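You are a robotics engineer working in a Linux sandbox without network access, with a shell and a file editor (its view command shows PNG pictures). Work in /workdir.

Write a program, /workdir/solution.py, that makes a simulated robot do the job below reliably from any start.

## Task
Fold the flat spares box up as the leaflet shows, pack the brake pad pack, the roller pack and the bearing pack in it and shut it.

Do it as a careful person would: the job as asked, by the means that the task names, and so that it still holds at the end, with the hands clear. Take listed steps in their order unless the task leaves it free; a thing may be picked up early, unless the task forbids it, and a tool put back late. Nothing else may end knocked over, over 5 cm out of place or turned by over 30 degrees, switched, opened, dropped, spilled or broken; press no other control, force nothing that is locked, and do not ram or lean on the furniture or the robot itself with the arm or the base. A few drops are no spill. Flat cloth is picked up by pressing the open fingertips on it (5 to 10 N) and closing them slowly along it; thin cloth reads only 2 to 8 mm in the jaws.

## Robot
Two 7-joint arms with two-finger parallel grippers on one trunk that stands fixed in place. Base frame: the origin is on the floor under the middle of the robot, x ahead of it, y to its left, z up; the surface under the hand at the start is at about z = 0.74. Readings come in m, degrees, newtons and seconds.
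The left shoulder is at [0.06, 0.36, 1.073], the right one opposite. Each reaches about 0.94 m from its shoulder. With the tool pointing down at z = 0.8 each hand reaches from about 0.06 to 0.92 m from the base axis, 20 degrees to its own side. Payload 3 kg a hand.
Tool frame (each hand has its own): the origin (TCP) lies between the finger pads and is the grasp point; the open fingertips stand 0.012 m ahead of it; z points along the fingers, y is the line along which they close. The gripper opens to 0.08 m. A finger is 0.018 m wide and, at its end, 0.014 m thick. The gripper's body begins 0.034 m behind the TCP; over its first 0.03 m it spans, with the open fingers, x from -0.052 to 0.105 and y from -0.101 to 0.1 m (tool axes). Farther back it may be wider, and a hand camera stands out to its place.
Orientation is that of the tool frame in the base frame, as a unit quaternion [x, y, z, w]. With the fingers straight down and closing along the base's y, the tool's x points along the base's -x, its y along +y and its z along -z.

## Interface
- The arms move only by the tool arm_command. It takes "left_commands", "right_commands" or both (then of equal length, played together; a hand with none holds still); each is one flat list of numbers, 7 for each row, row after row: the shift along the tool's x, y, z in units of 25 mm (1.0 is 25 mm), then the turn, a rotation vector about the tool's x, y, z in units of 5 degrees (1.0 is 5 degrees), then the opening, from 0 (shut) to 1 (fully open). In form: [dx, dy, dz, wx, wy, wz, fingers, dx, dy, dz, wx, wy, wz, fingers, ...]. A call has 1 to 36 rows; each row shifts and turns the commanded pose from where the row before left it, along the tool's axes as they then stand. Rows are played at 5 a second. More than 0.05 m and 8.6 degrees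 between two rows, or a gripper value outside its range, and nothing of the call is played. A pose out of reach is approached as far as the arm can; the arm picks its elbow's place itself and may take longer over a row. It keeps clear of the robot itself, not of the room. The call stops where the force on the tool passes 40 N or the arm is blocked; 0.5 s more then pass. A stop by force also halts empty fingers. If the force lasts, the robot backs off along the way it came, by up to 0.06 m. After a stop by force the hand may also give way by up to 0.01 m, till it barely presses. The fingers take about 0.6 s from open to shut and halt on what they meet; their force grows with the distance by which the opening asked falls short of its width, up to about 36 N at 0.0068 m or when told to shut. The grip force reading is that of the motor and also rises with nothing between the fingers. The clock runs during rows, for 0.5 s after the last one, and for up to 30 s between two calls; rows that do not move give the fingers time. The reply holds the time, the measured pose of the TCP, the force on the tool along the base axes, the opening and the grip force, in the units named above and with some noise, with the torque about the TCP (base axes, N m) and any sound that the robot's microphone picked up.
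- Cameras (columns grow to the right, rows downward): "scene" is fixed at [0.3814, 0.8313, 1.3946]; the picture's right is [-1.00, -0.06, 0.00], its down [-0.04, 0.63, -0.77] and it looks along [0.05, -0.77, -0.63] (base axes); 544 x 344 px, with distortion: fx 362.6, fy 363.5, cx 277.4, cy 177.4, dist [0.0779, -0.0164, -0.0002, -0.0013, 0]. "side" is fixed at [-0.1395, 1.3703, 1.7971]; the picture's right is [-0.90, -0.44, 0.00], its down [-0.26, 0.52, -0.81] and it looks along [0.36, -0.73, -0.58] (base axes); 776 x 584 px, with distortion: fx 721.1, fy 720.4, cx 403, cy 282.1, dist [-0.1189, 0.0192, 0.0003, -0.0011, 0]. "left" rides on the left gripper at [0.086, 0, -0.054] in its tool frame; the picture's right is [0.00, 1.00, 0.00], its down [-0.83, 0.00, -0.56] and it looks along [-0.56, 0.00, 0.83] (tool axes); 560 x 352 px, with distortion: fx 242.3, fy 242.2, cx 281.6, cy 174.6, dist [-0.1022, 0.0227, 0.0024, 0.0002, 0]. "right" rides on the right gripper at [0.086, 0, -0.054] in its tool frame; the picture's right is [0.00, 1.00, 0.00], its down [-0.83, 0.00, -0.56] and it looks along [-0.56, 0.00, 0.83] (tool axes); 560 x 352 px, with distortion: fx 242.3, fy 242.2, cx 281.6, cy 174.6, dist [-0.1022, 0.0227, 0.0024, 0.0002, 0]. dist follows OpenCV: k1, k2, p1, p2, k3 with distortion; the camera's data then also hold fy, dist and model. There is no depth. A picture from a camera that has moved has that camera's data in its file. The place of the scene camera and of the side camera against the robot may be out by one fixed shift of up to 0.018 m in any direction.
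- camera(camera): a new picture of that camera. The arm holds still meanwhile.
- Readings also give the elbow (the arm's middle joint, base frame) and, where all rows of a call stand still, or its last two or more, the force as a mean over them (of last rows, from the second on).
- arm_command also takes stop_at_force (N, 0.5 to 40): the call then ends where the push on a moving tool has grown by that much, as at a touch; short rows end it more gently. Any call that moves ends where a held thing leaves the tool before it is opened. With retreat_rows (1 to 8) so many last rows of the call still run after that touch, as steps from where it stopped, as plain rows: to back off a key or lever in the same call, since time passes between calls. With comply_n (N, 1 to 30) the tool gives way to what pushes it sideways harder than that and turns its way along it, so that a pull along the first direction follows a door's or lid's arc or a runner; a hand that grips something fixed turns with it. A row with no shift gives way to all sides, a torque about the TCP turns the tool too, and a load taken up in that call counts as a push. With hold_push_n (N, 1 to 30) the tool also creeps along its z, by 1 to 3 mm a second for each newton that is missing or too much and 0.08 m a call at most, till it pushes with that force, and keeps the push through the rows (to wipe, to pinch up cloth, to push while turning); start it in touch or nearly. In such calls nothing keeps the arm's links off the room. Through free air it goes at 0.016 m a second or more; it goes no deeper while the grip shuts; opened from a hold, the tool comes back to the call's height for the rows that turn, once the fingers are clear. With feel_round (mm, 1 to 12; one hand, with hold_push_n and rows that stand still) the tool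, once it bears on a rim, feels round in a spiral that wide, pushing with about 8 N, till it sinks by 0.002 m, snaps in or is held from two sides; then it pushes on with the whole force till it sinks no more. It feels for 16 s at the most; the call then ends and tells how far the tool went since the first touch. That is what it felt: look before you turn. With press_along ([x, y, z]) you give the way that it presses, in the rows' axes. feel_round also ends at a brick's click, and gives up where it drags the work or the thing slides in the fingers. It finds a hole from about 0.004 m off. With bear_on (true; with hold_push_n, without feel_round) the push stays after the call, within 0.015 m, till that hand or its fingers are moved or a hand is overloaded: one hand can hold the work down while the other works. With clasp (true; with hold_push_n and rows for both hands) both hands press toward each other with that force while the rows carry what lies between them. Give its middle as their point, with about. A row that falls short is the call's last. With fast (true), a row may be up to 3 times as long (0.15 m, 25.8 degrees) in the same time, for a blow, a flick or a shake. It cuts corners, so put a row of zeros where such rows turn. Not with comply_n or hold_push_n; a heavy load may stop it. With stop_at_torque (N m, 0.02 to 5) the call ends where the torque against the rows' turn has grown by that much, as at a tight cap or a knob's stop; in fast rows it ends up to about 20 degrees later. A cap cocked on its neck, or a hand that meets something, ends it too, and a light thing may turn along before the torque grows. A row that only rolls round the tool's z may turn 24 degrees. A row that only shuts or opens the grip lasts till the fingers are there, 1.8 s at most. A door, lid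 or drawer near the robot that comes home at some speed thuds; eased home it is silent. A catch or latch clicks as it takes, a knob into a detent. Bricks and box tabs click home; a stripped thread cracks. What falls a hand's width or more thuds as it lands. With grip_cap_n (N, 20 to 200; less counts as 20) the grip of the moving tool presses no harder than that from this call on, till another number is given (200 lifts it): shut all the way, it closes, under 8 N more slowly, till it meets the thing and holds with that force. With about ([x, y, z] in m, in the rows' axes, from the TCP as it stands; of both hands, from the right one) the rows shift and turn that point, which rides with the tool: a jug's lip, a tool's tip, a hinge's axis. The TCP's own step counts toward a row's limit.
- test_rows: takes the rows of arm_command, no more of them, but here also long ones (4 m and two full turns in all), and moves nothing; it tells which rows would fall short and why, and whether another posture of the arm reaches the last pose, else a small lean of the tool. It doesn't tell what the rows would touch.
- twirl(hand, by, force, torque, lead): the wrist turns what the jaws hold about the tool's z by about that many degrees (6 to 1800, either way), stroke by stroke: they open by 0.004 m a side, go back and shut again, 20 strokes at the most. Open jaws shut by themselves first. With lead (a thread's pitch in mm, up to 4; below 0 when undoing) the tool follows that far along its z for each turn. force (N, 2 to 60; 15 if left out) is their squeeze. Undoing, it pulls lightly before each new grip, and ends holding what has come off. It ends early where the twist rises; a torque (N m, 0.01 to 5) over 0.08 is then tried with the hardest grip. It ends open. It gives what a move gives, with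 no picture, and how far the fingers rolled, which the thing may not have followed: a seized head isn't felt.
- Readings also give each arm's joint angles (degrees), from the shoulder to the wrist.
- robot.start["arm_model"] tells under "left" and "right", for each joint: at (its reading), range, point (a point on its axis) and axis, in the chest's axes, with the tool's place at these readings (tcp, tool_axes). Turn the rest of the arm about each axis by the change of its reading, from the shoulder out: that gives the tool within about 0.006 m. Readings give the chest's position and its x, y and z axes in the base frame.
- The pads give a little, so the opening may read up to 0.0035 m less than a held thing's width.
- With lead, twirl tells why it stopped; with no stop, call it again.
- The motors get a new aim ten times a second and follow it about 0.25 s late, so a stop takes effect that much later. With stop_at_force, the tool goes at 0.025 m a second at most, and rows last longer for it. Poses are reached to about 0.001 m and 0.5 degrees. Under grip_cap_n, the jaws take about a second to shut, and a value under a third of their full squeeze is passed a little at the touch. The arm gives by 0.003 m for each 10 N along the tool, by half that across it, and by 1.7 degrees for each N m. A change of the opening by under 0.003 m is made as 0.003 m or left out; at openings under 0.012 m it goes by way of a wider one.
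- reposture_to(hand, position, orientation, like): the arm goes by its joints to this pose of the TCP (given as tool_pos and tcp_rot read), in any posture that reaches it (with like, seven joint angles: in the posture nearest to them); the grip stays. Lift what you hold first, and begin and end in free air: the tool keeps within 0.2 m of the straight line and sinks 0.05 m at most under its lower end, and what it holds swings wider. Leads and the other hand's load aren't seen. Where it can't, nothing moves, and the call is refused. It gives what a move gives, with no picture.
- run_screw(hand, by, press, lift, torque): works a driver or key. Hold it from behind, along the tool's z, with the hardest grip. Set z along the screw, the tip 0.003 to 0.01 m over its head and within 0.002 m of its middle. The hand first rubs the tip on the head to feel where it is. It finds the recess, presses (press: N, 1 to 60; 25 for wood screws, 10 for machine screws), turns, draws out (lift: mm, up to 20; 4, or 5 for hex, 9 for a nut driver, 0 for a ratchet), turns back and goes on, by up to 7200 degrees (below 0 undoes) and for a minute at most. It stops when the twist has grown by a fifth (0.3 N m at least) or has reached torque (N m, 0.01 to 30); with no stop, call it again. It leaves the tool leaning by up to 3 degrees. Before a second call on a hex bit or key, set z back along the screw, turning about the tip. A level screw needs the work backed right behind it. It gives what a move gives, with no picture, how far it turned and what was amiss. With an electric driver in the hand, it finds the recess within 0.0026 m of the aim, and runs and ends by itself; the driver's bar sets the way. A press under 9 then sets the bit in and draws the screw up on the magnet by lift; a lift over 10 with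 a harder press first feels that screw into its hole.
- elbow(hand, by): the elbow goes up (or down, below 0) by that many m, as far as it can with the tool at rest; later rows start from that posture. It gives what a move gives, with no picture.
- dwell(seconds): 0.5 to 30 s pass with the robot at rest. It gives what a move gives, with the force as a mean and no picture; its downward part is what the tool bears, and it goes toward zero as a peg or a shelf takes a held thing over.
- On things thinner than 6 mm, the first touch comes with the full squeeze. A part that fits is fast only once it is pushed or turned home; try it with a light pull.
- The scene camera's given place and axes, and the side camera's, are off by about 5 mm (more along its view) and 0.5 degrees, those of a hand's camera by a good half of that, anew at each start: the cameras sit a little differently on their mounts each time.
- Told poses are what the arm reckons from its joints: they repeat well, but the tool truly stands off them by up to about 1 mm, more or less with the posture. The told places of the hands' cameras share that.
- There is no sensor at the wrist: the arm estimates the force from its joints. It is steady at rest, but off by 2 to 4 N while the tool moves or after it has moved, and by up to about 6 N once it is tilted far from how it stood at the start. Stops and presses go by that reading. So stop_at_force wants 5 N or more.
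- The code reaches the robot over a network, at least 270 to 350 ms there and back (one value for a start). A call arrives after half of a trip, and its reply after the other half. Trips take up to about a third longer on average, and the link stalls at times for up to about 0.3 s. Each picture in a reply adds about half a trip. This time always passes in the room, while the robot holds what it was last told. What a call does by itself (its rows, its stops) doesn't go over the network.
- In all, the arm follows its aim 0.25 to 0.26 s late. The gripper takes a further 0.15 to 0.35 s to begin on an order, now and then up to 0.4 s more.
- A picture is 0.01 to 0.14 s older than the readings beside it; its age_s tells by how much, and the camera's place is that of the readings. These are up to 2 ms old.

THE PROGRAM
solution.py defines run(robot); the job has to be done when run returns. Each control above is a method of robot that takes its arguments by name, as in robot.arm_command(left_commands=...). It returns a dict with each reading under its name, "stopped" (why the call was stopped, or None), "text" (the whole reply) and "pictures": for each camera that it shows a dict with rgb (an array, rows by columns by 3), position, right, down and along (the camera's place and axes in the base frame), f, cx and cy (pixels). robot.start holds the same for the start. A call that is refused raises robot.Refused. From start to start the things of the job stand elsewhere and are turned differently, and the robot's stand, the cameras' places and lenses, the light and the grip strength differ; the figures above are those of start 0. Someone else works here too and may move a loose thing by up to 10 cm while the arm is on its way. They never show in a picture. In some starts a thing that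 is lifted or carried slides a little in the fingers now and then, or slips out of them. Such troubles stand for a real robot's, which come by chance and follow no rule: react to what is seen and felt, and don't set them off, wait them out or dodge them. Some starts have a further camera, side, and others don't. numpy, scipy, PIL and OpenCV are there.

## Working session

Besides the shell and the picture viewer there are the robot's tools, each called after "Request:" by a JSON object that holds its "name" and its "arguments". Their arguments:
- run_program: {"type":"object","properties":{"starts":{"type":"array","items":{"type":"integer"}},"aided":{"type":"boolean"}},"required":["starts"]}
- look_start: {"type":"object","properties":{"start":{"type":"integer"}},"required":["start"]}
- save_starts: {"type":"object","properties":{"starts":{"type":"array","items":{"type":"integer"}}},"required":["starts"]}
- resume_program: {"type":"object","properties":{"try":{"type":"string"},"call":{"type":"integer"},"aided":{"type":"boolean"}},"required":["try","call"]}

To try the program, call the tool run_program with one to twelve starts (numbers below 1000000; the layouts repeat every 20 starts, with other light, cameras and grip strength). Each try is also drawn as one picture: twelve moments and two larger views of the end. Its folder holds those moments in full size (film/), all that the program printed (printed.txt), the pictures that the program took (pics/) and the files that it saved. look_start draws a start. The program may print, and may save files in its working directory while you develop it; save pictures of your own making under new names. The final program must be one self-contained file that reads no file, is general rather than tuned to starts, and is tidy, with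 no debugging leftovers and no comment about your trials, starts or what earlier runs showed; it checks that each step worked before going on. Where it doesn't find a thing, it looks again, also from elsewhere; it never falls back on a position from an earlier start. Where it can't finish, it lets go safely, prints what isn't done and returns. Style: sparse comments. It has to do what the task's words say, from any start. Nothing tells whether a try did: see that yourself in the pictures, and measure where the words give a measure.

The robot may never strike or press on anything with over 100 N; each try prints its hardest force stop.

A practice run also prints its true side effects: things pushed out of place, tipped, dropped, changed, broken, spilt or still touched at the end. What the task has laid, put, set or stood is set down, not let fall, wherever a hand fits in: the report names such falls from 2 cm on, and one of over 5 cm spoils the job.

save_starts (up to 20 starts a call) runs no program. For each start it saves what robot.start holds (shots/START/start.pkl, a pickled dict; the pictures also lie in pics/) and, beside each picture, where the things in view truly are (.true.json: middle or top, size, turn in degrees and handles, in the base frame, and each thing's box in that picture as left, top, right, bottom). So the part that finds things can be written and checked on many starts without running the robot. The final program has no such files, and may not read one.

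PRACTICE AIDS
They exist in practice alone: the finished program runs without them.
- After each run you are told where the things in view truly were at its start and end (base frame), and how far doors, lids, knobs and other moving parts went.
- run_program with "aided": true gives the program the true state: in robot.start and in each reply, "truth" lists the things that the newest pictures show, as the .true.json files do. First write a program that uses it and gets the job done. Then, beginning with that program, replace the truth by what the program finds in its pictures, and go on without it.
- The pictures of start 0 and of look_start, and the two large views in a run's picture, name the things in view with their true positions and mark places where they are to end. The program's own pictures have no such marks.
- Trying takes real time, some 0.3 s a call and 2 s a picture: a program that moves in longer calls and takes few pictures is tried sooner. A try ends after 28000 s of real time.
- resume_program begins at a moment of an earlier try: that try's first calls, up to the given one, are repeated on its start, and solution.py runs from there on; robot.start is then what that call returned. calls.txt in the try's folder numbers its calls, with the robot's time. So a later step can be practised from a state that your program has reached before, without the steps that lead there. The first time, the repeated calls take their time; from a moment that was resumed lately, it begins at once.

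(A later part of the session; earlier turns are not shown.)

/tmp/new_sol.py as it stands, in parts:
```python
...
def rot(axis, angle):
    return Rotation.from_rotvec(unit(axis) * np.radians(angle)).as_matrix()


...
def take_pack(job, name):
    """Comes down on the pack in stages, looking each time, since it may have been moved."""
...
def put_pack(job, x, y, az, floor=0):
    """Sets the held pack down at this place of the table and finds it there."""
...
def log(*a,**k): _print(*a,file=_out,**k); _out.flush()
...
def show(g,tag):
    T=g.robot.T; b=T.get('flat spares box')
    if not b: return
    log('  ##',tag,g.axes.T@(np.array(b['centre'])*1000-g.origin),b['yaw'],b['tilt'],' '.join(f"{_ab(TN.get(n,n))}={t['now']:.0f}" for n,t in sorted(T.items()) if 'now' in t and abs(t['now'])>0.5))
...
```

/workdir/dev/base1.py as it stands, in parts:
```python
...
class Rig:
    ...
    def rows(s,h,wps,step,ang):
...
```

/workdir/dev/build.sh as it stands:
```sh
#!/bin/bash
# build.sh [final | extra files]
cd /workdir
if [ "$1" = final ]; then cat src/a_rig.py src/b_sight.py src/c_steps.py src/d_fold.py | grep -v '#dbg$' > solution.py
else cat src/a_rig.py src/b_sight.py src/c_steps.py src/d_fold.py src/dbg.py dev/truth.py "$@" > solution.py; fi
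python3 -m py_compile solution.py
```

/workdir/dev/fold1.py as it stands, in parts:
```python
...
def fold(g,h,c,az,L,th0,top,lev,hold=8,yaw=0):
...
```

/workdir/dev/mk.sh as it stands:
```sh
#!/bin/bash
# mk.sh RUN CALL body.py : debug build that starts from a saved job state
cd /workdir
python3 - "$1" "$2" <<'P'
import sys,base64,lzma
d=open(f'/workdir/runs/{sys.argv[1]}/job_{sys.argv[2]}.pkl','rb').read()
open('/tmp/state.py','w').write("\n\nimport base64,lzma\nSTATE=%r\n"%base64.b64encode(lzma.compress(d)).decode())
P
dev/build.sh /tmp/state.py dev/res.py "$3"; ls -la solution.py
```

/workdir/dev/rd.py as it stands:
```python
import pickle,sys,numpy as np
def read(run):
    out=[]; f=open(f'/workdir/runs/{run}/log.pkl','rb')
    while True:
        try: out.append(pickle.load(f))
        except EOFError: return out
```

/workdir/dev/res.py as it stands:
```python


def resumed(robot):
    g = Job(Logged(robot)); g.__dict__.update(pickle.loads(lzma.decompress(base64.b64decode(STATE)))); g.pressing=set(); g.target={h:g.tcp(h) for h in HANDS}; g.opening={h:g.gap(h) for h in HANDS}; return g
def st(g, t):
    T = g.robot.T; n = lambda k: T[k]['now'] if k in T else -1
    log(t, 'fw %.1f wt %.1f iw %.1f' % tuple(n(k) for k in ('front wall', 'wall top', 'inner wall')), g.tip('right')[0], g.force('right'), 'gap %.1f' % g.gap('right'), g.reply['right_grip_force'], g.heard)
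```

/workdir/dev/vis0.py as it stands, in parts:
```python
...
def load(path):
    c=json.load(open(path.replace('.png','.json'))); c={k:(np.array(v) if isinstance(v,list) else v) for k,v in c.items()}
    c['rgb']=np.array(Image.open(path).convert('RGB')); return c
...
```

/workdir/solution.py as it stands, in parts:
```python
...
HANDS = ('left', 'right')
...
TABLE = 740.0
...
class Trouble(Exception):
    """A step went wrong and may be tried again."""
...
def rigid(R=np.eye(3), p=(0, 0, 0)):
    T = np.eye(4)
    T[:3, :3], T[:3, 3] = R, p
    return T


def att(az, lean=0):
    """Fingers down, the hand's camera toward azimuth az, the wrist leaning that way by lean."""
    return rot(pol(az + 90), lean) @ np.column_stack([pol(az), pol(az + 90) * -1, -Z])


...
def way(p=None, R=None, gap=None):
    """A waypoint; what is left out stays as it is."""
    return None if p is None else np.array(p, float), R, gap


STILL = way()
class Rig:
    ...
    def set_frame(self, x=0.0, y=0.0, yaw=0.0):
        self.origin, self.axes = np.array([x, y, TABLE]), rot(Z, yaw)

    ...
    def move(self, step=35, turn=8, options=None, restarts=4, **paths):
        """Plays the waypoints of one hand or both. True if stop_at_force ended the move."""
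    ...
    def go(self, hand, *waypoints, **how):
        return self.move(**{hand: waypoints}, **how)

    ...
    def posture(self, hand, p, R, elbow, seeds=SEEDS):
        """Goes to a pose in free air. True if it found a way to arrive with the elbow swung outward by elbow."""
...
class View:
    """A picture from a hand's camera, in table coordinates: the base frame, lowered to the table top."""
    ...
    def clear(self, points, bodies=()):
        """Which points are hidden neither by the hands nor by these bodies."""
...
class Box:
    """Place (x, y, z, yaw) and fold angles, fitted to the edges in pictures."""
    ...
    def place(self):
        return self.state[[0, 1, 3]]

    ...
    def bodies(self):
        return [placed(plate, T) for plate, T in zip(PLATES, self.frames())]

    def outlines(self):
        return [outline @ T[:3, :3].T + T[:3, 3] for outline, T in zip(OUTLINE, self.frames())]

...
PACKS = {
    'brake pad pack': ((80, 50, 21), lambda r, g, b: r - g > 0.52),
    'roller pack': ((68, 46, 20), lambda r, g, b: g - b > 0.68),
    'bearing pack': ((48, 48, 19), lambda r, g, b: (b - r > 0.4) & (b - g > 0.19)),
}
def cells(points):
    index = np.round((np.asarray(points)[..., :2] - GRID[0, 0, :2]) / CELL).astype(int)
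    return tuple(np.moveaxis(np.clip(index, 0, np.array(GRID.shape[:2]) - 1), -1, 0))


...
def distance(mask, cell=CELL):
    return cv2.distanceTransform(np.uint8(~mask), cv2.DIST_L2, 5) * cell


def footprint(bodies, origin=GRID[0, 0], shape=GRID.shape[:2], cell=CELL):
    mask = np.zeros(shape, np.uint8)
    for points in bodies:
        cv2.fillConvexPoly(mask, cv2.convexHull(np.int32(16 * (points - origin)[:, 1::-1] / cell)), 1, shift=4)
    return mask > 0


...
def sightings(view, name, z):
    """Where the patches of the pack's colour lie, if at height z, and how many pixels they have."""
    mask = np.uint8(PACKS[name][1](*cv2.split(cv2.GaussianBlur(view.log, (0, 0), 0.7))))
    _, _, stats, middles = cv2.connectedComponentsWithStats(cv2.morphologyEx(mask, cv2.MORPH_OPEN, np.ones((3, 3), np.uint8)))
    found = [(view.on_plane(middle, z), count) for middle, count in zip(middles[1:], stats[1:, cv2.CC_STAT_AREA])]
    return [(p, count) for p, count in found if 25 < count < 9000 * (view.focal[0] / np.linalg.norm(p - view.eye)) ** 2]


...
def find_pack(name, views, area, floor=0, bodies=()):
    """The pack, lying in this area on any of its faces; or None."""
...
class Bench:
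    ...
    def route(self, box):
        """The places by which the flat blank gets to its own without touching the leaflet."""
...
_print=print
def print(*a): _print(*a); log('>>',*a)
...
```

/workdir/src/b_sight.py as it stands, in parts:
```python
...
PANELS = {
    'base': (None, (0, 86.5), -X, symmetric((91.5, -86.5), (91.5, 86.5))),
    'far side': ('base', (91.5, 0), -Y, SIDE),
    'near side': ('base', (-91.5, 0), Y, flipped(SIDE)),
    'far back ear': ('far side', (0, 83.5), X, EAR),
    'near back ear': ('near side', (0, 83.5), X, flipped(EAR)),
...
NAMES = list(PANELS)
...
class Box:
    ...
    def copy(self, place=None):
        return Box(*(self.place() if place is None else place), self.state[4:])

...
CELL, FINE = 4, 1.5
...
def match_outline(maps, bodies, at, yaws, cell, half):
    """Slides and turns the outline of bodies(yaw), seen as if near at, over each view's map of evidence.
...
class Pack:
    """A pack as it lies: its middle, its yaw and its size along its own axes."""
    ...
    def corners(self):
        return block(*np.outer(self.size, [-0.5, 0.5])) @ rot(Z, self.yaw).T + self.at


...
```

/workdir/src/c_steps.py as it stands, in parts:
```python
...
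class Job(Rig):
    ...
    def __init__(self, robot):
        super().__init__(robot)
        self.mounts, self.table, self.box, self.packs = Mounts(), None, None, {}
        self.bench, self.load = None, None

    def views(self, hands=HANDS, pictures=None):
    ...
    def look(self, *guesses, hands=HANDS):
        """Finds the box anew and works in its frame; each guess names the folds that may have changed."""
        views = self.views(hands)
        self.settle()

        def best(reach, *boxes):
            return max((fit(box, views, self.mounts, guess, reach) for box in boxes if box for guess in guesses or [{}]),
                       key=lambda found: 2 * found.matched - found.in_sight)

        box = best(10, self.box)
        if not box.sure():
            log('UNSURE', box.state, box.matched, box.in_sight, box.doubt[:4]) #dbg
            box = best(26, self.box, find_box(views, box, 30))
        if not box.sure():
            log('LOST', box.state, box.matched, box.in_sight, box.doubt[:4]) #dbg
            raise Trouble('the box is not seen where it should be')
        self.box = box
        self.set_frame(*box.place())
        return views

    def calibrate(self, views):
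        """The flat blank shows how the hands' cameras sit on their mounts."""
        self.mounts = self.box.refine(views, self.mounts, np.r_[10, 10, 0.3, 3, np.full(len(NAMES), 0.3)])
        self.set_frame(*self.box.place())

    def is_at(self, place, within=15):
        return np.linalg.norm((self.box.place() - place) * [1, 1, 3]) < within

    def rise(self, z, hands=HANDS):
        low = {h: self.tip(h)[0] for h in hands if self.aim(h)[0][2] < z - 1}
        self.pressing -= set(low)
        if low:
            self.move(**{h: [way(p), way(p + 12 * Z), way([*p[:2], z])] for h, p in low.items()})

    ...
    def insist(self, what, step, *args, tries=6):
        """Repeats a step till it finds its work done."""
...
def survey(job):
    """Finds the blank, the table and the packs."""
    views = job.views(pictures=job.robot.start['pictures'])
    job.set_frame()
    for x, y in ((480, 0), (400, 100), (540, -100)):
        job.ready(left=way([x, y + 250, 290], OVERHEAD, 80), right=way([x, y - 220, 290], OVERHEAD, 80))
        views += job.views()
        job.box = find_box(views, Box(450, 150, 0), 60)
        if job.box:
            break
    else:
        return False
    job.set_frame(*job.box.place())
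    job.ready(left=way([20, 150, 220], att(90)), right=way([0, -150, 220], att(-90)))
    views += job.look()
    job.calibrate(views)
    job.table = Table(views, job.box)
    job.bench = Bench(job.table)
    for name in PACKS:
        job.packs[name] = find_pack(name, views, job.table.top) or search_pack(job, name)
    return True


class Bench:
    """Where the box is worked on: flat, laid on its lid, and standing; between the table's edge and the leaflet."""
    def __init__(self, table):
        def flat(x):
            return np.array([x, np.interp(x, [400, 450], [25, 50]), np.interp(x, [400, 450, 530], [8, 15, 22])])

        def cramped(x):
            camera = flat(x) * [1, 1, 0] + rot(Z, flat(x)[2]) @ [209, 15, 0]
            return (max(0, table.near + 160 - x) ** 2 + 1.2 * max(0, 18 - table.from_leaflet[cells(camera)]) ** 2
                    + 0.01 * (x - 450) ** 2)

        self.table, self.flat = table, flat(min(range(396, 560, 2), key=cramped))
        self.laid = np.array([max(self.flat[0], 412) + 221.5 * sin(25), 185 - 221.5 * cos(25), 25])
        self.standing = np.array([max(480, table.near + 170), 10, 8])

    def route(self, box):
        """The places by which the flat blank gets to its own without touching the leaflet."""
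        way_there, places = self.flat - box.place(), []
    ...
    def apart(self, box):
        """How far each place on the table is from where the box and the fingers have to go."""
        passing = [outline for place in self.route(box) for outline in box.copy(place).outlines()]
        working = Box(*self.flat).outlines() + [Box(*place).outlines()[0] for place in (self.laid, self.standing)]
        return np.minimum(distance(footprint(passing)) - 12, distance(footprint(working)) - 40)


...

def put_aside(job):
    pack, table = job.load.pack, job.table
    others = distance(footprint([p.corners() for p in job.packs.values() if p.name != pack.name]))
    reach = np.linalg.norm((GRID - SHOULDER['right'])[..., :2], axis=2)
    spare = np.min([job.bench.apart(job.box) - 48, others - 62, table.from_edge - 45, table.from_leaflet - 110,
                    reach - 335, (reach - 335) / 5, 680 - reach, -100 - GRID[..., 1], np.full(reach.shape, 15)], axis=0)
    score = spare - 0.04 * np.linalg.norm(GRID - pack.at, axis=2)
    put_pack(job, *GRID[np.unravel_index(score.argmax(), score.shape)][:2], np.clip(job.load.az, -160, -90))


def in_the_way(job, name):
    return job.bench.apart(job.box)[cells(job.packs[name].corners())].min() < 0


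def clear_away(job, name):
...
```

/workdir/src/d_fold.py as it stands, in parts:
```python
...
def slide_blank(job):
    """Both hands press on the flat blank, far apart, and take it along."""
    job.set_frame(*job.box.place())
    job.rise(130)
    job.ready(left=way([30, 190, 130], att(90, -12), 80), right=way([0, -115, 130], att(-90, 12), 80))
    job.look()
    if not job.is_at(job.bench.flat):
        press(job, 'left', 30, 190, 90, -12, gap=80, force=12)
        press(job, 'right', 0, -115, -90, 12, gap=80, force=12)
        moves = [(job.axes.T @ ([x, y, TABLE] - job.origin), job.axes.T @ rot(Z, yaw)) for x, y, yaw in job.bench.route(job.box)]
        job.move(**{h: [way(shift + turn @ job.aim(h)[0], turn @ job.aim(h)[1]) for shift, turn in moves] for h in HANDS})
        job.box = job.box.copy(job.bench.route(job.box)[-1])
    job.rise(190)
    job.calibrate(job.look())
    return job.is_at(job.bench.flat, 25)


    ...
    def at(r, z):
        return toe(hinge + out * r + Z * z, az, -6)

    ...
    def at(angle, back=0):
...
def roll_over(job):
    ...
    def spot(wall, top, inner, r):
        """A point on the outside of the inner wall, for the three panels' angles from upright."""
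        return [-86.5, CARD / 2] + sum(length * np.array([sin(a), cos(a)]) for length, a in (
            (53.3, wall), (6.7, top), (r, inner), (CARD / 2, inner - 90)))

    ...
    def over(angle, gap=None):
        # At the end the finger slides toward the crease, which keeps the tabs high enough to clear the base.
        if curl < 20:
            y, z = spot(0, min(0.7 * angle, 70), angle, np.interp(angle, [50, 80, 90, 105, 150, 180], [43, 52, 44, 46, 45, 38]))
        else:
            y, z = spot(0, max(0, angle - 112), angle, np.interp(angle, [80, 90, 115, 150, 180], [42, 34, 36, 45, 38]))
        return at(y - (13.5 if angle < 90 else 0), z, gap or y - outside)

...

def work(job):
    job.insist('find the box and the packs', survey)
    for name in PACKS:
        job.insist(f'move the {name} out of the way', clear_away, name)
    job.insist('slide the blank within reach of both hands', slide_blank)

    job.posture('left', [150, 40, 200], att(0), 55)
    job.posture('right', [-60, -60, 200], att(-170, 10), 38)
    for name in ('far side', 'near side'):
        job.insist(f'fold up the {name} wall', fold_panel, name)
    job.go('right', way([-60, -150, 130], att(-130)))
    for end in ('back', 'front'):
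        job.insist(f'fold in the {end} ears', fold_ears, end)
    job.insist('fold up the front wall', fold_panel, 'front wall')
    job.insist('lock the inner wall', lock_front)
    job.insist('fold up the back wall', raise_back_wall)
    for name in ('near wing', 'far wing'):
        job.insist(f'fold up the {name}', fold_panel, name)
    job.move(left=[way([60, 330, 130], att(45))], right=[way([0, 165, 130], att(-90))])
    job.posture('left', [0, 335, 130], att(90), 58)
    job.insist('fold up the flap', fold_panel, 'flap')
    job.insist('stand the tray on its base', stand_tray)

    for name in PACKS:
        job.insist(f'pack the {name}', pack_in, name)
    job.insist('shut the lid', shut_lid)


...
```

```bash
cd /workdir; cp -r src /tmp/src_089; python3 - <<'P'
p='src/c_steps.py'; s=open(p).read()
s=s.replace("self.bench, self.load = None, None\n","self.bench, self.load, self.watched = None, None, set()\n")
s=s.replace('''        self.set_frame(*box.place())
        return views

''','''        self.set_frame(*box.place())
        self.watch(views)
        return views

    def watch(self, views):
        """Notices a pack that someone has put where the box is being folded."""
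        for name in sorted(self.watched):
            pack = find_pack(name, views, self.table.top & (self.bench.from_work < 60), 0, self.box.bodies())
            if pack and np.linalg.norm(pack.at - self.packs[name].at) > 20:
                self.packs[name] = pack
                self.watched.remove(name)
                raise Trouble(f'the {name} has been moved close to the box')

''')
s=s.replace('''        self.standing = np.array([max(480, table.near + 170), 10, 8])
''','''        self.standing = np.array([max(480, table.near + 170), 10, 8])
        trays = [Box(*place).outlines()[0] for place in (self.laid, self.standing)]
        self.from_work = distance(footprint(Box(*self.flat).outlines() + trays))
''')
s=s.replace('''        working = Box(*self.flat).outlines() + [Box(*place).outlines()[0] for place in (self.laid, self.standing)]
        return np.minimum(distance(footprint(passing)) - 12, distance(footprint(working)) - 40)''','''        return np.minimum(distance(footprint(passing)) - 12, self.from_work - 40)''')
s=s.replace('''        job.set_frame()
        job.move(left=[way([420, 300, 260], att(90))], right=[STILL])
''','''        job.set_frame()
        job.rise(130)
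        job.go('left', way([420, 300, 260], att(90)))
''')
s=s.replace('''        put_aside(job)
    return not in_the_way(job, name)
''','''        put_aside(job)
    job.set_frame(*job.box.place())
    return not in_the_way(job, name)
''')
open(p,'w').write(s)
p='src/d_fold.py'; s=open(p).read()
old=s[s.index("def work(job):"):s.index("    for name in ('near wing', 'far wing'):")]
new='''def work(job):
    def with_room(what, step, *args):
        job.insist(what, lambda _: all(clear_away(job, name) for name in PACKS) and step(job, *args))

    job.insist('find the box and the packs', survey)
    for name in PACKS:
        job.insist(f'move the {name} out of the way', clear_away, name)
    job.watched = set(PACKS)
    with_room('slide the blank within reach of both hands', slide_blank)

    job.posture('left', [150, 40, 200], att(0), 55)
    job.posture('right', [-60, -60, 200], att(-170, 10), 38)
    for name in ('far side', 'near side'):
        with_room(f'fold up the {name} wall', fold_panel, name)
    job.go('right', way([-60, -150, 130], att(-130)))
    for end in ('back', 'front'):
        with_room(f'fold in the {end} ears', fold_ears, end)
    with_room('fold up the front wall', fold_panel, 'front wall')
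    with_room('lock the inner wall', lock_front)
    with_room('fold up the back wall', raise_back_wall)
    job.watched.clear()
'''
s=s.replace(old,new)
open(p,'w').write(s)
P
dev/build.sh
cat > dev/watchtest.py <<'E'
"""false alarms of the watch on logged pictures taken while folding"""
import os,sys,glob,time; sys.path.insert(0,'/workdir/dev'); os.makedirs('/tmp/smoke',exist_ok=True); os.chdir('/tmp/smoke')
from rd import read
exec(open('/workdir/solution.py').read())
for run_ in sys.argv[1:]:
    L=read(run_); tr=[l for l in open(f'/workdir/runs/{run_}/trace.txt') if l.startswith('==')]
    cs=[int(re.search(r' c(\d+) t',l)[1]) for l in tr]; a=[i for i,l in enumerate(tr) if 'slide' in l][0]; b=[i for i,l in enumerate(tr) if 'near wing' in l][0]
    n=0; tried=0; last=L[0][2]; T={}; t0=time.time(); out=[]
    for k,(f,kw,o) in enumerate(L[:cs[b]]):
        if 'right_tool_pos' in o: last=o
        T.update({t['name']:t for t in o.get('truth',[])})
        if f!='camera' or k<=cs[a]: continue
        j=pickle.load(open(f'/workdir/runs/{run_}/job_{max(c for c in cs if c<k)}.pkl','rb')); B=Bench(j['table']); h_=kw['camera']
        tools={h:(rigid(Rotation.from_quat(last[h+'_tcp_rot']).as_matrix(),1000*np.array(last[h+'_tool_pos'])-TABLE*Z),1000*last[h+'_finger_gap']) for h in HANDS}
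        v=View(o['pictures'][h_],h_,tools,j['mounts'][h_]); n+=1; area=j['table'].top&(B.from_work<60)
        for name in PACKS:
            tried+=sum(area[cells(s)] for s,_ in sightings(v,name,10))
            p=find_pack(name,[v],area,0,j['box'].bodies())
            if p and np.linalg.norm(p.at-j['packs'][name].at)>20: out.append((k,name,p.at,round(float(p.score),2)))
    _print(run_,n,'blobs',tried,'%.0fs'%(time.time()-t0),out[:4])
E
(python3 dev/watchtest.py 087_start2{1,2,3,4,5,6,7} > /tmp/o1 2>&1 & python3 dev/watchtest.py 087_start{28,29,30} 081_start{0,11,12} 074_start18 > /tmp/o2 2>&1; wait); cat /tmp/o1 /tmp/o2 | cut -c1-300
```

```text
087_start21 38 blobs 0 2s []
087_start22 36 blobs 0 1s []
087_start23 34 blobs 0 1s []
087_start24 36 blobs 0 1s []
087_start25 37 blobs 0 1s []
087_start26 34 blobs 0 1s []
087_start27 38 blobs 1 2s []
087_start28 38 blobs 1 2s []
087_start29 38 blobs 0 1s []
087_start30 34 blobs 3 1s []
081_start0 34 blobs 0 1s []
081_start11 38 blobs 5 2s []
081_start12 41 blobs 0 1s []
074_start18 37 blobs 0 1s []
```

```bash
cd /workdir; grep "^==" runs/087_start24/trace.txt | sed -n 9,14p; cat > /tmp/body.py <<'E'

def run(robot):
    g=job=resumed(robot); g.bench=Bench(g.table); g.watched=set(PACKS)
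    def with_room(what, step, *args):
        job.insist(what, lambda _: all(clear_away(job, name) for name in PACKS) and step(job, *args))
    def plant(name,u,v,az):
        old=g.packs[name]; g.set_frame(); g.rise(130); g.go('left',way([420,300,260],att(90)))
        take_pack(g,name); x,y,yaw=g.box.place()
        put_pack(g,*(np.array([x,y,0])+rot(Z,yaw)@[u,v,0])[:2],az); log('PLANTED',g.packs[name].at); g.packs[name]=old; g.set_frame(*g.box.place())
    plant('brake pad pack',10,-250,-120)
    with_room('fold up the front wall', fold_panel, 'front wall')
    plant('roller pack',-30,-225,-100)
    with_room('lock the inner wall', lock_front)
    plant('bearing pack',30,-132,-100)
    with_room('fold up the back wall', raise_back_wall); show(g,'end')
E
dev/mk.sh 087_start24 206 /tmp/body.py
```

```text
== fold in the front ears c141 t297 50 36
== fold up the front wall c170 t369 52 30
== lock the inner wall c206 t448 51 30
== fold up the back wall c236 t516 49 30
== fold up the near wing c251 t555 58 28
== fold up the far wing c302 t655 65 33
-rw-r--r-- 1 agent agent 162087 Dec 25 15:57 solution.py
```

```bash
cd /workdir; dev/mk.sh 087_start24 170 /tmp/body.py
```

```text
-rw-r--r-- 1 agent agent 161855 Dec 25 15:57 solution.py
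```

Request:
{"name": "resume_program", "arguments": {"try": "087_start24", "call": 170, "aided": true}}

```text
start 24: the program ran to its end; ended at 759 s after 192 calls; force stops 1, the hardest at 40 N; side effects: none; picture: runs/091_start24/film.png
truly, at the start (base frame, m): flat spares box middle [0.491, 0.104, 0.741], turned -5.0 degrees; brake pad pack middle [0.353, -0.164, 0.75], turned 145.0 degrees; flat spares box inside top [0.491, 0.106, 0.743], turned -5.0 degrees; roller pack middle [0.375, -0.283, 0.75], turned -162.0 degrees; bearing pack middle [0.473, -0.189, 0.749], turned -166.0 degrees; flat spares box back wall middle [0.501, 0.217, 0.741], turned to -0.0 degrees (shut 90.0, open 0.0); flat spares box right back ear middle [0.618, 0.206, 0.741], turned to 0.0 degrees (shut 90.0, open 0.0); leaflet middle [0.776, 0.161, 0.873], turned -98.0 degrees; flat spares box right side middle [0.608, 0.094, 0.741], turned to 0.0 degrees (shut 90.0, open 0.0); flat spares box lid middle [0.511, 0.325, 0.741], turned to 0.0 degrees (shut 90.0, open 0.0); flat spares box inner wall middle [0.475, -0.067, 0.741], turned to -0.0 degrees (shut 90.0, open 0.0); flat spares box right lid wing middle [0.618, 0.318, 0.741], turned to 0.0 degrees (shut 90.0, open 0.0); flat spares box left back ear middle [0.383, 0.227, 0.741], turned to 0.0 degrees (shut 90.0, open 0.0); flat spares box wall top middle [0.478, -0.038, 0.741], turned to -0.0 degrees (shut 90.0, open 0.0); flat spares box left side middle [0.373, 0.115, 0.741], turned to 0.0 degrees (shut 90.0, open 0.0); flat spares box left lid wing middle [0.404, 0.338, 0.741], turned to 0.0 degrees (shut 90.0, open 0.0)
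truly, at the end (base frame, m): flat spares box middle [0.538, 0.0, 0.79], turned 25.0 degrees; brake pad pack middle [0.487, -0.255, 0.75], turned 60.0 degrees; flat spares box inside top [0.537, 0.002, 0.791], turned 25.0 degrees; roller pack middle [0.559, -0.337, 0.75], turned -99.0 degrees; bearing pack middle [0.607, -0.223, 0.749], turned 168.0 degrees; flat spares box left lid wing middle [0.351, 0.143, 0.742], turned to 0.4 degrees (shut 90.0, open 0.0); flat spares box right lid wing middle [0.546, 0.235, 0.742], turned to 0.3 degrees (shut 90.0, open 0.0); flat spares box lid middle [0.45, 0.186, 0.742], turned to -0.4 degrees (shut 90.0, open 0.0); flat spares box lid flap middle [0.406, 0.28, 0.742], turned to 0.0 degrees (shut 90.0, open 0.0); flat spares box left back ear middle [0.446, 0.048, 0.766], turned to 91.1 degrees (shut 90.0, open 0.0); flat spares box left side middle [0.449, -0.026, 0.812], turned to 89.6 degrees (shut 90.0, open 0.0); flat spares box right back ear middle [0.559, 0.101, 0.766], turned to 93.6 degrees (shut 90.0, open 0.0); flat spares box back wall middle [0.496, 0.089, 0.742], turned to 34.7 degrees (shut 90.0, open 0.0); flat spares box right side middle [0.615, 0.053, 0.812], turned to 89.6 degrees (shut 90.0, open 0.0); flat spares box left front ear middle [0.505, -0.075, 0.86], turned to 89.6 degrees (shut 90.0, open 0.0); flat spares box wall top middle [0.555, -0.035, 0.881], turned to 88.3 degrees (shut 90.0, open 0.0)
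truly, parts that move: flat spares box back wall turns from 90 (shut) to 0 (open) degrees: -0 at the start, -0.4 to 86.8 on the way, 34.7 at the end; flat spares box right back ear turns from 90 (shut) to 0 (open) degrees: 0 at the start, -61.6 to 159.2 on the way, 93.6 at the end; flat spares box right side turns from 90 (shut) to 0 (open) degrees: 0 at the start, 0 to 156.2 on the way, 89.6 at the end; flat spares box lid turns from 90 (shut) to 0 (open) degrees: 0 at the start, -0.4 to 3.9 on the way, -0.4 at the end; flat spares box inner wall turns from 90 (shut) to 0 (open) degrees: -0 at the start, -0.9 to 121.1 on the way, 90.9 at the end; flat spares box right lid wing turns from 90 (shut) to 0 (open) degrees: 0 at the start, 0 to 0.3 on the way, 0.3 at the end; flat spares box left back ear turns from 90 (shut) to 0 (open) degrees: 0 at the start, -69.6 to 157.7 on the way, 91.1 at the end; flat spares box wall top turns from 90 (shut) to 0 (open) degrees: -0 at the start, -1.2 to 92.8 on the way, 88.3 at the end
Not done yet: fold up the front wall (the brake pad pack has been moved close to the box).
Not done yet: lock the inner wall (the roller pack has been moved close to the box).
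Not done yet: fold up the back wall (the bearing pack has been moved close to the box).
```

```bash
cd /workdir; grep -v "  load\|  lift\|  top\|  press\|  bend" runs/091_start24/trace.txt | cut -c1-170
```

```text
  pack brake pad pack [ 491.2 -289.5   10.5] 89 [80. 50. 21.] 0.85 -89.0 0
  pack brake pad pack [ 490.1 -288.4   10.5] 90 [80. 50. 21.] 0.85 -91.0 0
  put [ 520.4 -184.2   11. ] [-1.5  0.7 -2.1]
PLANTED [ 519.2 -184.7   10.5]
== fold up the front wall c16 t397 58 22
>> Not done yet: fold up the front wall (the brake pad pack has been moved close to the box).
  pack brake pad pack [ 519.2 -184.5   10.5] 60 [80. 50. 21.] 0.87 -121.0 0
  pack brake pad pack [ 518.1 -184.2   10.5] 60 [80. 50. 21.] 0.89 -120.0 0
  put [ 487.4 -255.6   11.4] [-1.9 -0.1  1.5]
LOOK c40 t434 [460.3  58.6  11.5] 118/146 err [-0.8 -0.4  0.1] nfe 82+6 fw 0+2
LOOK c64 t487 [460.5  58.5  11.6] 35/35 err [-0.9 -0.5  0.2] nfe 82+6 fw 11+0
  ## top [ 1.   2.3 21. ] 11.0 10 bw=7 fw=78 iw=2 nbe=92 nfe=88 ns=85 lid=4 fbe=95 ffe=88 fs=87 wt=4
LOOK c71 t507 [460.8  58.4  11.6] 152/188 err [-0.9 -0.7  0.1] fw 41+3
  pack roller pack [ 375.6 -282.4   10. ] 18 [68. 46. 20.] 0.87 -164.0 0
  pack roller pack [ 375.9 -281.6   10. ] 17 [68. 46. 20.] 0.91 -162.0 0
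  put [ 476.5 -167.5   10.2] [-0.8  1.1  0.3]
PLANTED [ 475.4 -166.5   10. ]
== lock the inner wall c87 t537 57 30
>> Not done yet: lock the inner wall (the roller pack has been moved close to the box).
  pack roller pack [ 475.4 -165.3   10. ] 82 [68. 46. 20.] 0.86 -100.0 0
  pack roller pack [ 475.7 -165.4   10. ] 81 [68. 46. 20.] 0.89 -98.0 0
  put [ 560.2 -335.9   11.1] [-0.2  0.4  2.1]
LOOK c110 t575 [460.9  59.   11.6] 206/230 err [-0.5  0.1  0.1] fw 35+2 wt 0-1 iw 1-1
  ## stood [ 1.1 -0.2  1. ] 11.0 0 fw=91 iw=26 nbe=92 nfe=99 ns=84 fbe=95 ffe=99 fs=85 wt=61
  ## over [ 1.1 -0.2  1. ] 11.0 0 fw=91 iw=49 nbe=92 nfe=95 ns=85 fbe=95 ffe=95 fs=85 wt=58
  restart stopped in row 14 (right hand): the held thing left the tool
  restart stopped in row 3 (right hand): the held thing left the tool;
  restart stopped in row 7 (right hand): the held thing left the tool;
  ## pinched [ 1.1 -0.2  2. ] 11.0 0 fw=90 iw=121 nbe=92 nfe=90 ns=88 fbe=95 ffe=90 fs=87 wt=58
[ 1.  -0.8 -0.8] [ 2.3  0.  -1.2] 8.9 
  tabs 1.2 [  0.1 -85.1  12. ] [-9.5 -1.7 32. ] 13.299999999999999 1.9 
  ##  [ 0.9 -1.2  2. ] 11.0 0 fw=90 iw=109 nbe=92 nfe=90 ns=88 fbe=95 ffe=90 fs=87 wt=70
  tabs 2.2 [  0.4 -85.    9.9] [-8.2 -0.1 29.2] 12.9 0.8 click, click
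  ##  [ 0.9 -1.2  2. ] 11.0 0 fw=90 iw=90 nbe=92 nfe=90 ns=89 fbe=95 ffe=90 fs=87 wt=90
LOOK c142 t651 [461.8  57.7  11.5] 130/156 err [-0.5 -0.6  0.2] ffe 90-7 nfe 90-6 fw 90-0 wt 92-2 iw 88+4
  pack bearing pack [ 590.3 -232.4    9.5] 89 [48. 48. 19.] 0.89 -91.0 0
  pack bearing pack [ 590.7 -233.3    9.5] 92 [48. 48. 19.] 0.87 -91.0 0
  put [517.3 -65.1  11.6] [ 0.  -0.9  0.2]
PLANTED [515.8 -65.    9.5]
== fold up the back wall c158 t682 56 33
>> Not done yet: fold up the back wall (the bearing pack has been moved close to the box).
  pack bearing pack [515.5 -64.1   9.5] 169 [48. 48. 19.] 0.87 -101.0 0
  pack bearing pack [515.1 -64.6   9.5] 168 [48. 48. 19.] 0.86 -101.0 0
  put [ 607.8 -223.2   11. ] [-1.1  0.7  0.9]
LOOK c182 t727 [460.7  58.3  11.5] 146/178 err [-1.6  0.   0.1] b 0+0 ffe 90-8 nfe 90-6 iw 88+4 bw -0+0
  tray grip 9.2 [ 0.  -0.7 -0.1]
  ## 88 [ 1.4 86.2 88. ] 12.0 87 bw=87 fw=90 iw=90 nbe=91 nfe=90 ns=90 fbe=94 ffe=90 fs=90 wt=91
LOOK c192 t758 [544.5 -13.3  25.5] 210/235 err [-0.1  0.3  0.1] b 34+0 ffe 90-10 nfe 90-6 bw 0-0
  ## end [-0.1 14.8 50. ] 25.0 34 bw=35 fw=90 iw=91 nbe=91 nfe=90 ns=90 fbe=94 ffe=90 fs=90 wt=88
```

```bash
cd /workdir; dev/build.sh final; python3 - <<'P'
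import ast,re,collections
s=open('solution.py').read(); t=ast.parse(s)
used=collections.Counter()
for n in ast.walk(t):
    if isinstance(n,ast.Name) and isinstance(n.ctx,ast.Load): used[n.id]+=1
    if isinstance(n,ast.Attribute) and isinstance(n.ctx,ast.Load): used[n.attr]+=1
for n in ast.walk(t):
    if isinstance(n,(ast.FunctionDef,ast.ClassDef)) and not used[n.name] and not n.name.startswith('__'): print('def',n.name)
    if isinstance(n,ast.alias) and not used[(n.asname or n.name)]: print('import',n.name)
    if isinstance(n,ast.Attribute) and isinstance(n.ctx,ast.Store) and not used[n.attr]: print('attr',n.attr)
    if isinstance(n,ast.Name) and isinstance(n.ctx,ast.Store) and not used[n.id] and n.id!='_': print('name',n.id,n.lineno)
    if isinstance(n,ast.FunctionDef):
        loads={m.id for m in ast.walk(n) if isinstance(m,ast.Name) and isinstance(m.ctx,ast.Load)}
        for m in ast.walk(n):
            v=m.id if isinstance(m,ast.Name) and isinstance(m.ctx,ast.Store) else m.arg if isinstance(m,ast.arg) else None
            if v and v not in loads and v not in('_','self'): print('local',n.name,v)
print([i+1 for i,l in enumerate(s.split('\n')) if len(l)>125])
P
```

```text
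def run
import least_squares
[205, 682, 721, 1072, 1169, 1205, 1255]
```

```bash
cd /workdir; sed -i '/^from scipy.optimize import least_squares/d' src/a_rig.py; dev/build.sh final; for n in 204 681 720 1071 1168 1204 1254; do sed -n ${n}p solution.py; done; cp solution.py /tmp/final_092.py
```

```text
        return self.move(step, turn, options, restarts - 1, **{hand: rows[done:] or rows[-1:] for hand, rows in plan.items()})
    _, _, stats, middles = cv2.connectedComponentsWithStats(cv2.morphologyEx(mask, cv2.MORPH_OPEN, np.ones((3, 3), np.uint8)))
                score, yaw, cell = match_outline(maps, lambda w: [Pack(name, at, w, size).corners()], at, yaw + turns, FINE, 44)
        moves = [(job.axes.T @ ([x, y, TABLE] - job.origin), job.axes.T @ rot(Z, yaw)) for x, y, yaw in job.bench.route(job.box)]
    loose = {name: (-2, min(fold.top, 110)), **{ear: (-50, 10) for ear in NAMES if 'ear' in ear.split() and PANELS[ear][0] == name}}
    job.go(hand, *[at(a) for a in np.linspace(start, 120, int((120 - start) / 10) + 1)[1:]], astride, pinch, STILL, STILL, step=9)
            y, z = spot(0, min(0.7 * angle, 70), angle, np.interp(angle, [50, 80, 90, 105, 150, 180], [43, 52, 44, 46, 45, 38]))
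```

```bash
cd /workdir; python3 - <<'P'
def sub(p,pairs):
    s=open(p).read()
    for a,b in pairs:
        assert a in s,a
        s=s.replace(a,b)
    open(p,'w').write(s)
sub('src/a_rig.py',[("        return self.move(step, turn, options, restarts - 1, **{hand: rows[done:] or rows[-1:] for hand, rows in plan.items()})",
"        rest = {hand: rows[done:] or rows[-1:] for hand, rows in plan.items()}\n        return self.move(step, turn, options, restarts - 1, **rest)")])
sub('src/b_sight.py',[("    _, _, stats, middles = cv2.connectedComponentsWithStats(cv2.morphologyEx(mask, cv2.MORPH_OPEN, np.ones((3, 3), np.uint8)))",
"    mask = cv2.morphologyEx(mask, cv2.MORPH_OPEN, np.ones((3, 3), np.uint8))\n    _, _, stats, middles = cv2.connectedComponentsWithStats(mask)"),
("score, yaw, cell = match_outline(maps, lambda w: [Pack(name, at, w, size).corners()], at, yaw + turns, FINE, 44)",
"score, yaw, cell = match_outline(maps, lambda w: [Pack(name, at, w, size).corners()],\n                                                 at, yaw + turns, FINE, 44)")])
sub('src/d_fold.py',[("        moves = [(job.axes.T @ ([x, y, TABLE] - job.origin), job.axes.T @ rot(Z, yaw)) for x, y, yaw in job.bench.route(job.box)]",
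"        route = job.bench.route(job.box)\n        moves = [(job.axes.T @ ([x, y, TABLE] - job.origin), job.axes.T @ rot(Z, yaw)) for x, y, yaw in route]"),
("job.box.copy(job.bench.route(job.box)[-1])","job.box.copy(route[-1])"),
("    loose = {name: (-2, min(fold.top, 110)), **{ear: (-50, 10) for ear in NAMES if 'ear' in ear.split() and PANELS[ear][0] == name}}",
"    ears = [ear for ear in NAMES if ear.endswith(' ear') and PANELS[ear][0] == name]\n    loose = {name: (-2, min(fold.top, 110)), **{ear: (-50, 10) for ear in ears}}"),
("    job.go(hand, *[at(a) for a in np.linspace(start, 120, int((120 - start) / 10) + 1)[1:]], astride, pinch, STILL, STILL, step=9)",
"    swing = [at(a) for a in np.linspace(start, 120, int((120 - start) / 10) + 1)[1:]]\n    job.go(hand, *swing, astride, pinch, STILL, STILL, step=9)"),
("            y, z = spot(0, min(0.7 * angle, 70), angle, np.interp(angle, [50, 80, 90, 105, 150, 180], [43, 52, 44, 46, 45, 38]))",
"            r = np.interp(angle, [50, 80, 90, 105, 150, 180], [43, 52, 44, 46, 45, 38])\n            y, z = spot(0, min(0.7 * angle, 70), angle, r)"),
("            y, z = spot(0, max(0, angle - 112), angle, np.interp(angle, [80, 90, 115, 150, 180], [42, 34, 36, 45, 38]))",
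"            r = np.interp(angle, [80, 90, 115, 150, 180], [42, 34, 36, 45, 38])\n            y, z = spot(0, max(0, angle - 112), angle, r)")])
P
dev/build.sh final; cp solution.py /tmp/final_092.py
```

```text
(no output)
```

Request:
{"name": "run_program", "arguments": {"starts": [110,111,112,113,114,115,116,117,118,119]}}

```text
start 110: the program ran to its end; ended at 1106 s after 506 calls; force stops 0; side effects: none; picture: runs/092_start110/film.png
truly, at the start (base frame, m): flat spares box middle [0.407, 0.083, 0.741], turned 10.0 degrees; brake pad pack middle [0.447, -0.259, 0.75], turned 27.0 degrees; flat spares box inside top [0.407, 0.085, 0.743], turned 10.0 degrees; roller pack middle [0.554, -0.22, 0.75], turned 171.0 degrees; bearing pack middle [0.447, -0.158, 0.749], turned 86.0 degrees; leaflet middle [0.823, 0.163, 0.873], turned -95.0 degrees; flat spares box right back ear middle [0.505, 0.214, 0.741], turned to 0.0 degrees (shut 90.0, open 0.0); flat spares box right side middle [0.524, 0.103, 0.741], turned to 0.0 degrees (shut 90.0, open 0.0); flat spares box right lid wing middle [0.476, 0.323, 0.741], turned to 0.0 degrees (shut 90.0, open 0.0); flat spares box inner wall middle [0.436, -0.087, 0.741], turned to -0.0 degrees (shut 90.0, open 0.0); flat spares box right front ear middle [0.542, -0.008, 0.741], turned to -0.0 degrees (shut 90.0, open 0.0); flat spares box back wall middle [0.389, 0.195, 0.741], turned to -0.0 degrees (shut 90.0, open 0.0); flat spares box wall top middle [0.431, -0.058, 0.741], turned to -0.0 degrees (shut 90.0, open 0.0); flat spares box lid middle [0.371, 0.301, 0.741], turned to 0.0 degrees (shut 90.0, open 0.0); flat spares box front wall middle [0.426, -0.028, 0.741], turned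 to -0.0 degrees (shut 90.0, open 0.0)
truly, at the end (base frame, m): flat spares box middle [0.482, 0.009, 0.741], turned 8.0 degrees; brake pad pack middle [0.513, -0.012, 0.753], turned 97.0 degrees; flat spares box inside top [0.482, 0.011, 0.743], turned 8.0 degrees; roller pack middle [0.443, -0.013, 0.753], turned -173.0 degrees; bearing pack middle [0.476, 0.056, 0.752], turned 97.0 degrees; flat spares box wall top middle [0.493, -0.074, 0.794], turned to 90.5 degrees (shut 90.0, open 0.0); flat spares box front wall middle [0.494, -0.077, 0.768], turned to 89.5 degrees (shut 90.0, open 0.0); flat spares box lid flap middle [0.492, -0.066, 0.771], turned to 85.9 degrees (shut 90.0, open 0.0); flat spares box inner wall middle [0.493, -0.07, 0.768], turned to 89.8 degrees (shut 90.0, open 0.0); flat spares box left front ear middle [0.431, -0.082, 0.768], turned to 89.6 degrees (shut 90.0, open 0.0); flat spares box right front ear middle [0.555, -0.065, 0.768], turned to 89.6 degrees (shut 90.0, open 0.0); flat spares box lid middle [0.481, 0.016, 0.794], turned to 92.8 degrees (shut 90.0, open 0.0); flat spares box left lid wing middle [0.395, 0.001, 0.773], turned to 89.4 degrees (shut 90.0, open 0.0); flat spares box right lid wing middle [0.568, 0.024, 0.773], turned to 89.9 degrees (shut 90.0, open 0.0); flat spares box left side middle [0.391, -0.003, 0.768], turned to 89.6 degrees (shut 90.0, open 0.0); flat spares box right side middle [0.573, 0.021, 0.768], turned to 89.6 degrees (shut 90.0, open 0.0)
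truly, parts that move: flat spares box right back ear turns from 90 (shut) to 0 (open) degrees: 0 at the start, -62.4 to 159.6 on the way, 89.5 at the end; flat spares box right side turns from 90 (shut) to 0 (open) degrees: 0 at the start, 0 to 156.8 on the way, 89.6 at the end; flat spares box right lid wing turns from 90 (shut) to 0 (open) degrees: 0 at the start, 0 to 152.2 on the way, 89.9 at the end; flat spares box inner wall turns from 90 (shut) to 0 (open) degrees: -0 at the start, -1.4 to 119.3 on the way, 89.8 at the end; flat spares box right front ear turns from 90 (shut) to 0 (open) degrees: -0 at the start, -65.2 to 136.9 on the way, 89.6 at the end; flat spares box back wall turns from 90 (shut) to 0 (open) degrees: -0 at the start, -1.2 to 90.5 on the way, 87.6 at the end; flat spares box wall top turns from 90 (shut) to 0 (open) degrees: -0 at the start, -1.6 to 94.3 on the way, 90.5 at the end; flat spares box lid turns from 90 (shut) to 0 (open) degrees: 0 at the start, -1.2 to 92.9 on the way, 92.8 at the end
Not done yet: fold up the near side wall.
Not done yet: fold up the front wall.
Not done yet: fold up the front wall.
Not done yet: fold up the front wall.
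Not done yet: fold up the front wall.
Not done yet: fold up the near wing.
The box is folded, packed and shut.

start 111: the program ran to its end; ended at 978 s after 430 calls; force stops 0; side effects: none; picture: runs/092_start111/film.png
truly, at the start (base frame, m): flat spares box middle [0.538, 0.15, 0.741], turned -28.0 degrees; brake pad pack middle [0.437, -0.236, 0.75], turned -109.0 degrees; flat spares box inside top [0.539, 0.152, 0.743], turned -28.0 degrees; roller pack middle [0.652, -0.15, 0.75], turned -123.0 degrees; bearing pack middle [0.564, -0.179, 0.749], turned -94.0 degrees; flat spares box left side middle [0.433, 0.205, 0.741], turned to 0.0 degrees (shut 90.0, open 0.0); flat spares box left back ear middle [0.486, 0.305, 0.741], turned to 0.0 degrees (shut 90.0, open 0.0); flat spares box back wall middle [0.591, 0.25, 0.741], turned to -0.0 degrees (shut 90.0, open 0.0); flat spares box left front ear middle [0.381, 0.105, 0.741], turned to -0.0 degrees (shut 90.0, open 0.0); flat spares box front wall middle [0.485, 0.05, 0.741], turned to -0.0 degrees (shut 90.0, open 0.0); flat spares box right side middle [0.643, 0.095, 0.741], turned to 0.0 degrees (shut 90.0, open 0.0); flat spares box left lid wing middle [0.547, 0.399, 0.741], turned to 0.0 degrees (shut 90.0, open 0.0); flat spares box lid middle [0.641, 0.346, 0.741], turned to 0.0 degrees (shut 90.0, open 0.0); flat spares box wall top middle [0.472, 0.023, 0.741], turned to -0.0 degrees (shut 90.0, open 0.0); flat spares box right back ear middle [0.695, 0.195, 0.741], turned to 0.0 degrees (shut 90.0, open 0.0); flat spares box inner wall middle [0.458, -0.003, 0.741], turned to -0.0 degrees (shut 90.0, open 0.0)
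truly, at the end (base frame, m): flat spares box middle [0.531, 0.006, 0.741], turned 8.0 degrees; brake pad pack middle [0.56, -0.015, 0.753], turned -82.0 degrees; flat spares box inside top [0.531, 0.008, 0.743], turned 8.0 degrees; roller pack middle [0.492, -0.015, 0.753], turned -172.0 degrees; bearing pack middle [0.524, 0.052, 0.752], turned -82.0 degrees; flat spares box wall top middle [0.543, -0.077, 0.794], turned to 92.0 degrees (shut 90.0, open 0.0); flat spares box front wall middle [0.543, -0.08, 0.768], turned to 89.5 degrees (shut 90.0, open 0.0); flat spares box inner wall middle [0.542, -0.073, 0.768], turned to 88.3 degrees (shut 90.0, open 0.0); flat spares box lid flap middle [0.542, -0.069, 0.77], turned to 85.2 degrees (shut 90.0, open 0.0); flat spares box left front ear middle [0.481, -0.085, 0.768], turned to 89.6 degrees (shut 90.0, open 0.0); flat spares box right front ear middle [0.604, -0.068, 0.768], turned to 89.6 degrees (shut 90.0, open 0.0); flat spares box lid middle [0.53, 0.013, 0.793], turned to 93.3 degrees (shut 90.0, open 0.0); flat spares box left lid wing middle [0.444, -0.002, 0.772], turned to 90.2 degrees (shut 90.0, open 0.0); flat spares box right lid wing middle [0.617, 0.022, 0.772], turned to 89.2 degrees (shut 90.0, open 0.0); flat spares box left side middle [0.44, -0.007, 0.768], turned to 89.7 degrees (shut 90.0, open 0.0); flat spares box right side middle [0.622, 0.019, 0.768], turned to 89.6 degrees (shut 90.0, open 0.0)
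truly, parts that move: flat spares box left side turns from 90 (shut) to 0 (open) degrees: 0 at the start, 0 to 157.7 on the way, 89.7 at the end; flat spares box left back ear turns from 90 (shut) to 0 (open) degrees: 0 at the start, -68 to 157.3 on the way, 89.5 at the end; flat spares box back wall turns from 90 (shut) to 0 (open) degrees: -0 at the start, -0.3 to 90.5 on the way, 87.7 at the end; flat spares box left front ear turns from 90 (shut) to 0 (open) degrees: -0 at the start, -68.1 to 140.3 on the way, 89.6 at the end; flat spares box front wall turns from 90 (shut) to 0 (open) degrees: -0 at the start, -0.1 to 90.9 on the way, 89.5 at the end; flat spares box right side turns from 90 (shut) to 0 (open) degrees: 0 at the start, 0 to 156.1 on the way, 89.6 at the end; flat spares box left lid wing turns from 90 (shut) to 0 (open) degrees: 0 at the start, 0 to 152.7 on the way, 90.2 at the end; flat spares box lid turns from 90 (shut) to 0 (open) degrees: 0 at the start, -1.1 to 93.4 on the way, 93.3 at the end
Not done yet: slide the blank within reach of both hands.
The box is folded, packed and shut.

start 112: the program ran to its end; ended at 990 s after 446 calls; force stops 1, the hardest at 40 N; side effects: none; picture: runs/092_start112/film.png
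truly, at the start (base frame, m): flat spares box middle [0.414, 0.204, 0.741], turned 11.0 degrees; brake pad pack middle [0.306, -0.018, 0.75], turned -65.0 degrees; flat spares box inside top [0.414, 0.206, 0.743], turned 11.0 degrees; roller pack middle [0.348, -0.141, 0.75], turned 43.0 degrees; bearing pack middle [0.459, -0.095, 0.749], turned -122.0 degrees; flat spares box right side middle [0.53, 0.227, 0.741], turned to 0.0 degrees (shut 90.0, open 0.0); flat spares box right back ear middle [0.508, 0.338, 0.741], turned to 0.0 degrees (shut 90.0, open 0.0); leaflet middle [0.715, 0.253, 0.873], turned -92.0 degrees; flat spares box back wall middle [0.393, 0.316, 0.741], turned to -0.0 degrees (shut 90.0, open 0.0); flat spares box right front ear middle [0.552, 0.117, 0.741], turned to -0.0 degrees (shut 90.0, open 0.0); flat spares box front wall middle [0.436, 0.093, 0.741], turned to -0.0 degrees (shut 90.0, open 0.0); flat spares box wall top middle [0.442, 0.064, 0.741], turned to -0.0 degrees (shut 90.0, open 0.0); flat spares box left side middle [0.298, 0.182, 0.741], turned to 0.0 degrees (shut 90.0, open 0.0); flat spares box inner wall middle [0.447, 0.035, 0.741], turned to -0.0 degrees (shut 90.0, open 0.0); flat spares box left back ear middle [0.277, 0.292, 0.741], turned to 0.0 degrees (shut 90.0, open 0.0); flat spares box right lid wing middle [0.477, 0.446, 0.741], turned to 0.0 degrees (shut 90.0, open 0.0)
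truly, at the end (base frame, m): flat spares box middle [0.48, 0.01, 0.741], turned 8.0 degrees; brake pad pack middle [0.511, -0.012, 0.753], turned -82.0 degrees; flat spares box inside top [0.48, 0.011, 0.743], turned 8.0 degrees; roller pack middle [0.44, -0.013, 0.753], turned 8.0 degrees; bearing pack middle [0.473, 0.055, 0.752], turned -81.0 degrees; flat spares box wall top middle [0.492, -0.073, 0.795], turned to 89.7 degrees (shut 90.0, open 0.0); flat spares box front wall middle [0.493, -0.076, 0.768], turned to 89.5 degrees (shut 90.0, open 0.0); flat spares box inner wall middle [0.492, -0.07, 0.768], turned to 90.6 degrees (shut 90.0, open 0.0); flat spares box lid flap middle [0.491, -0.065, 0.77], turned to 85.5 degrees (shut 90.0, open 0.0); flat spares box left front ear middle [0.43, -0.082, 0.768], turned to 89.6 degrees (shut 90.0, open 0.0); flat spares box right front ear middle [0.554, -0.064, 0.768], turned to 89.6 degrees (shut 90.0, open 0.0); flat spares box lid middle [0.479, 0.017, 0.793], turned to 93.1 degrees (shut 90.0, open 0.0); flat spares box left lid wing middle [0.394, 0.001, 0.773], turned to 90.2 degrees (shut 90.0, open 0.0); flat spares box right lid wing middle [0.567, 0.026, 0.773], turned to 88.3 degrees (shut 90.0, open 0.0); flat spares box left side middle [0.39, -0.003, 0.768], turned to 89.6 degrees (shut 90.0, open 0.0); flat spares box right side middle [0.571, 0.023, 0.768], turned to 89.6 degrees (shut 90.0, open 0.0)
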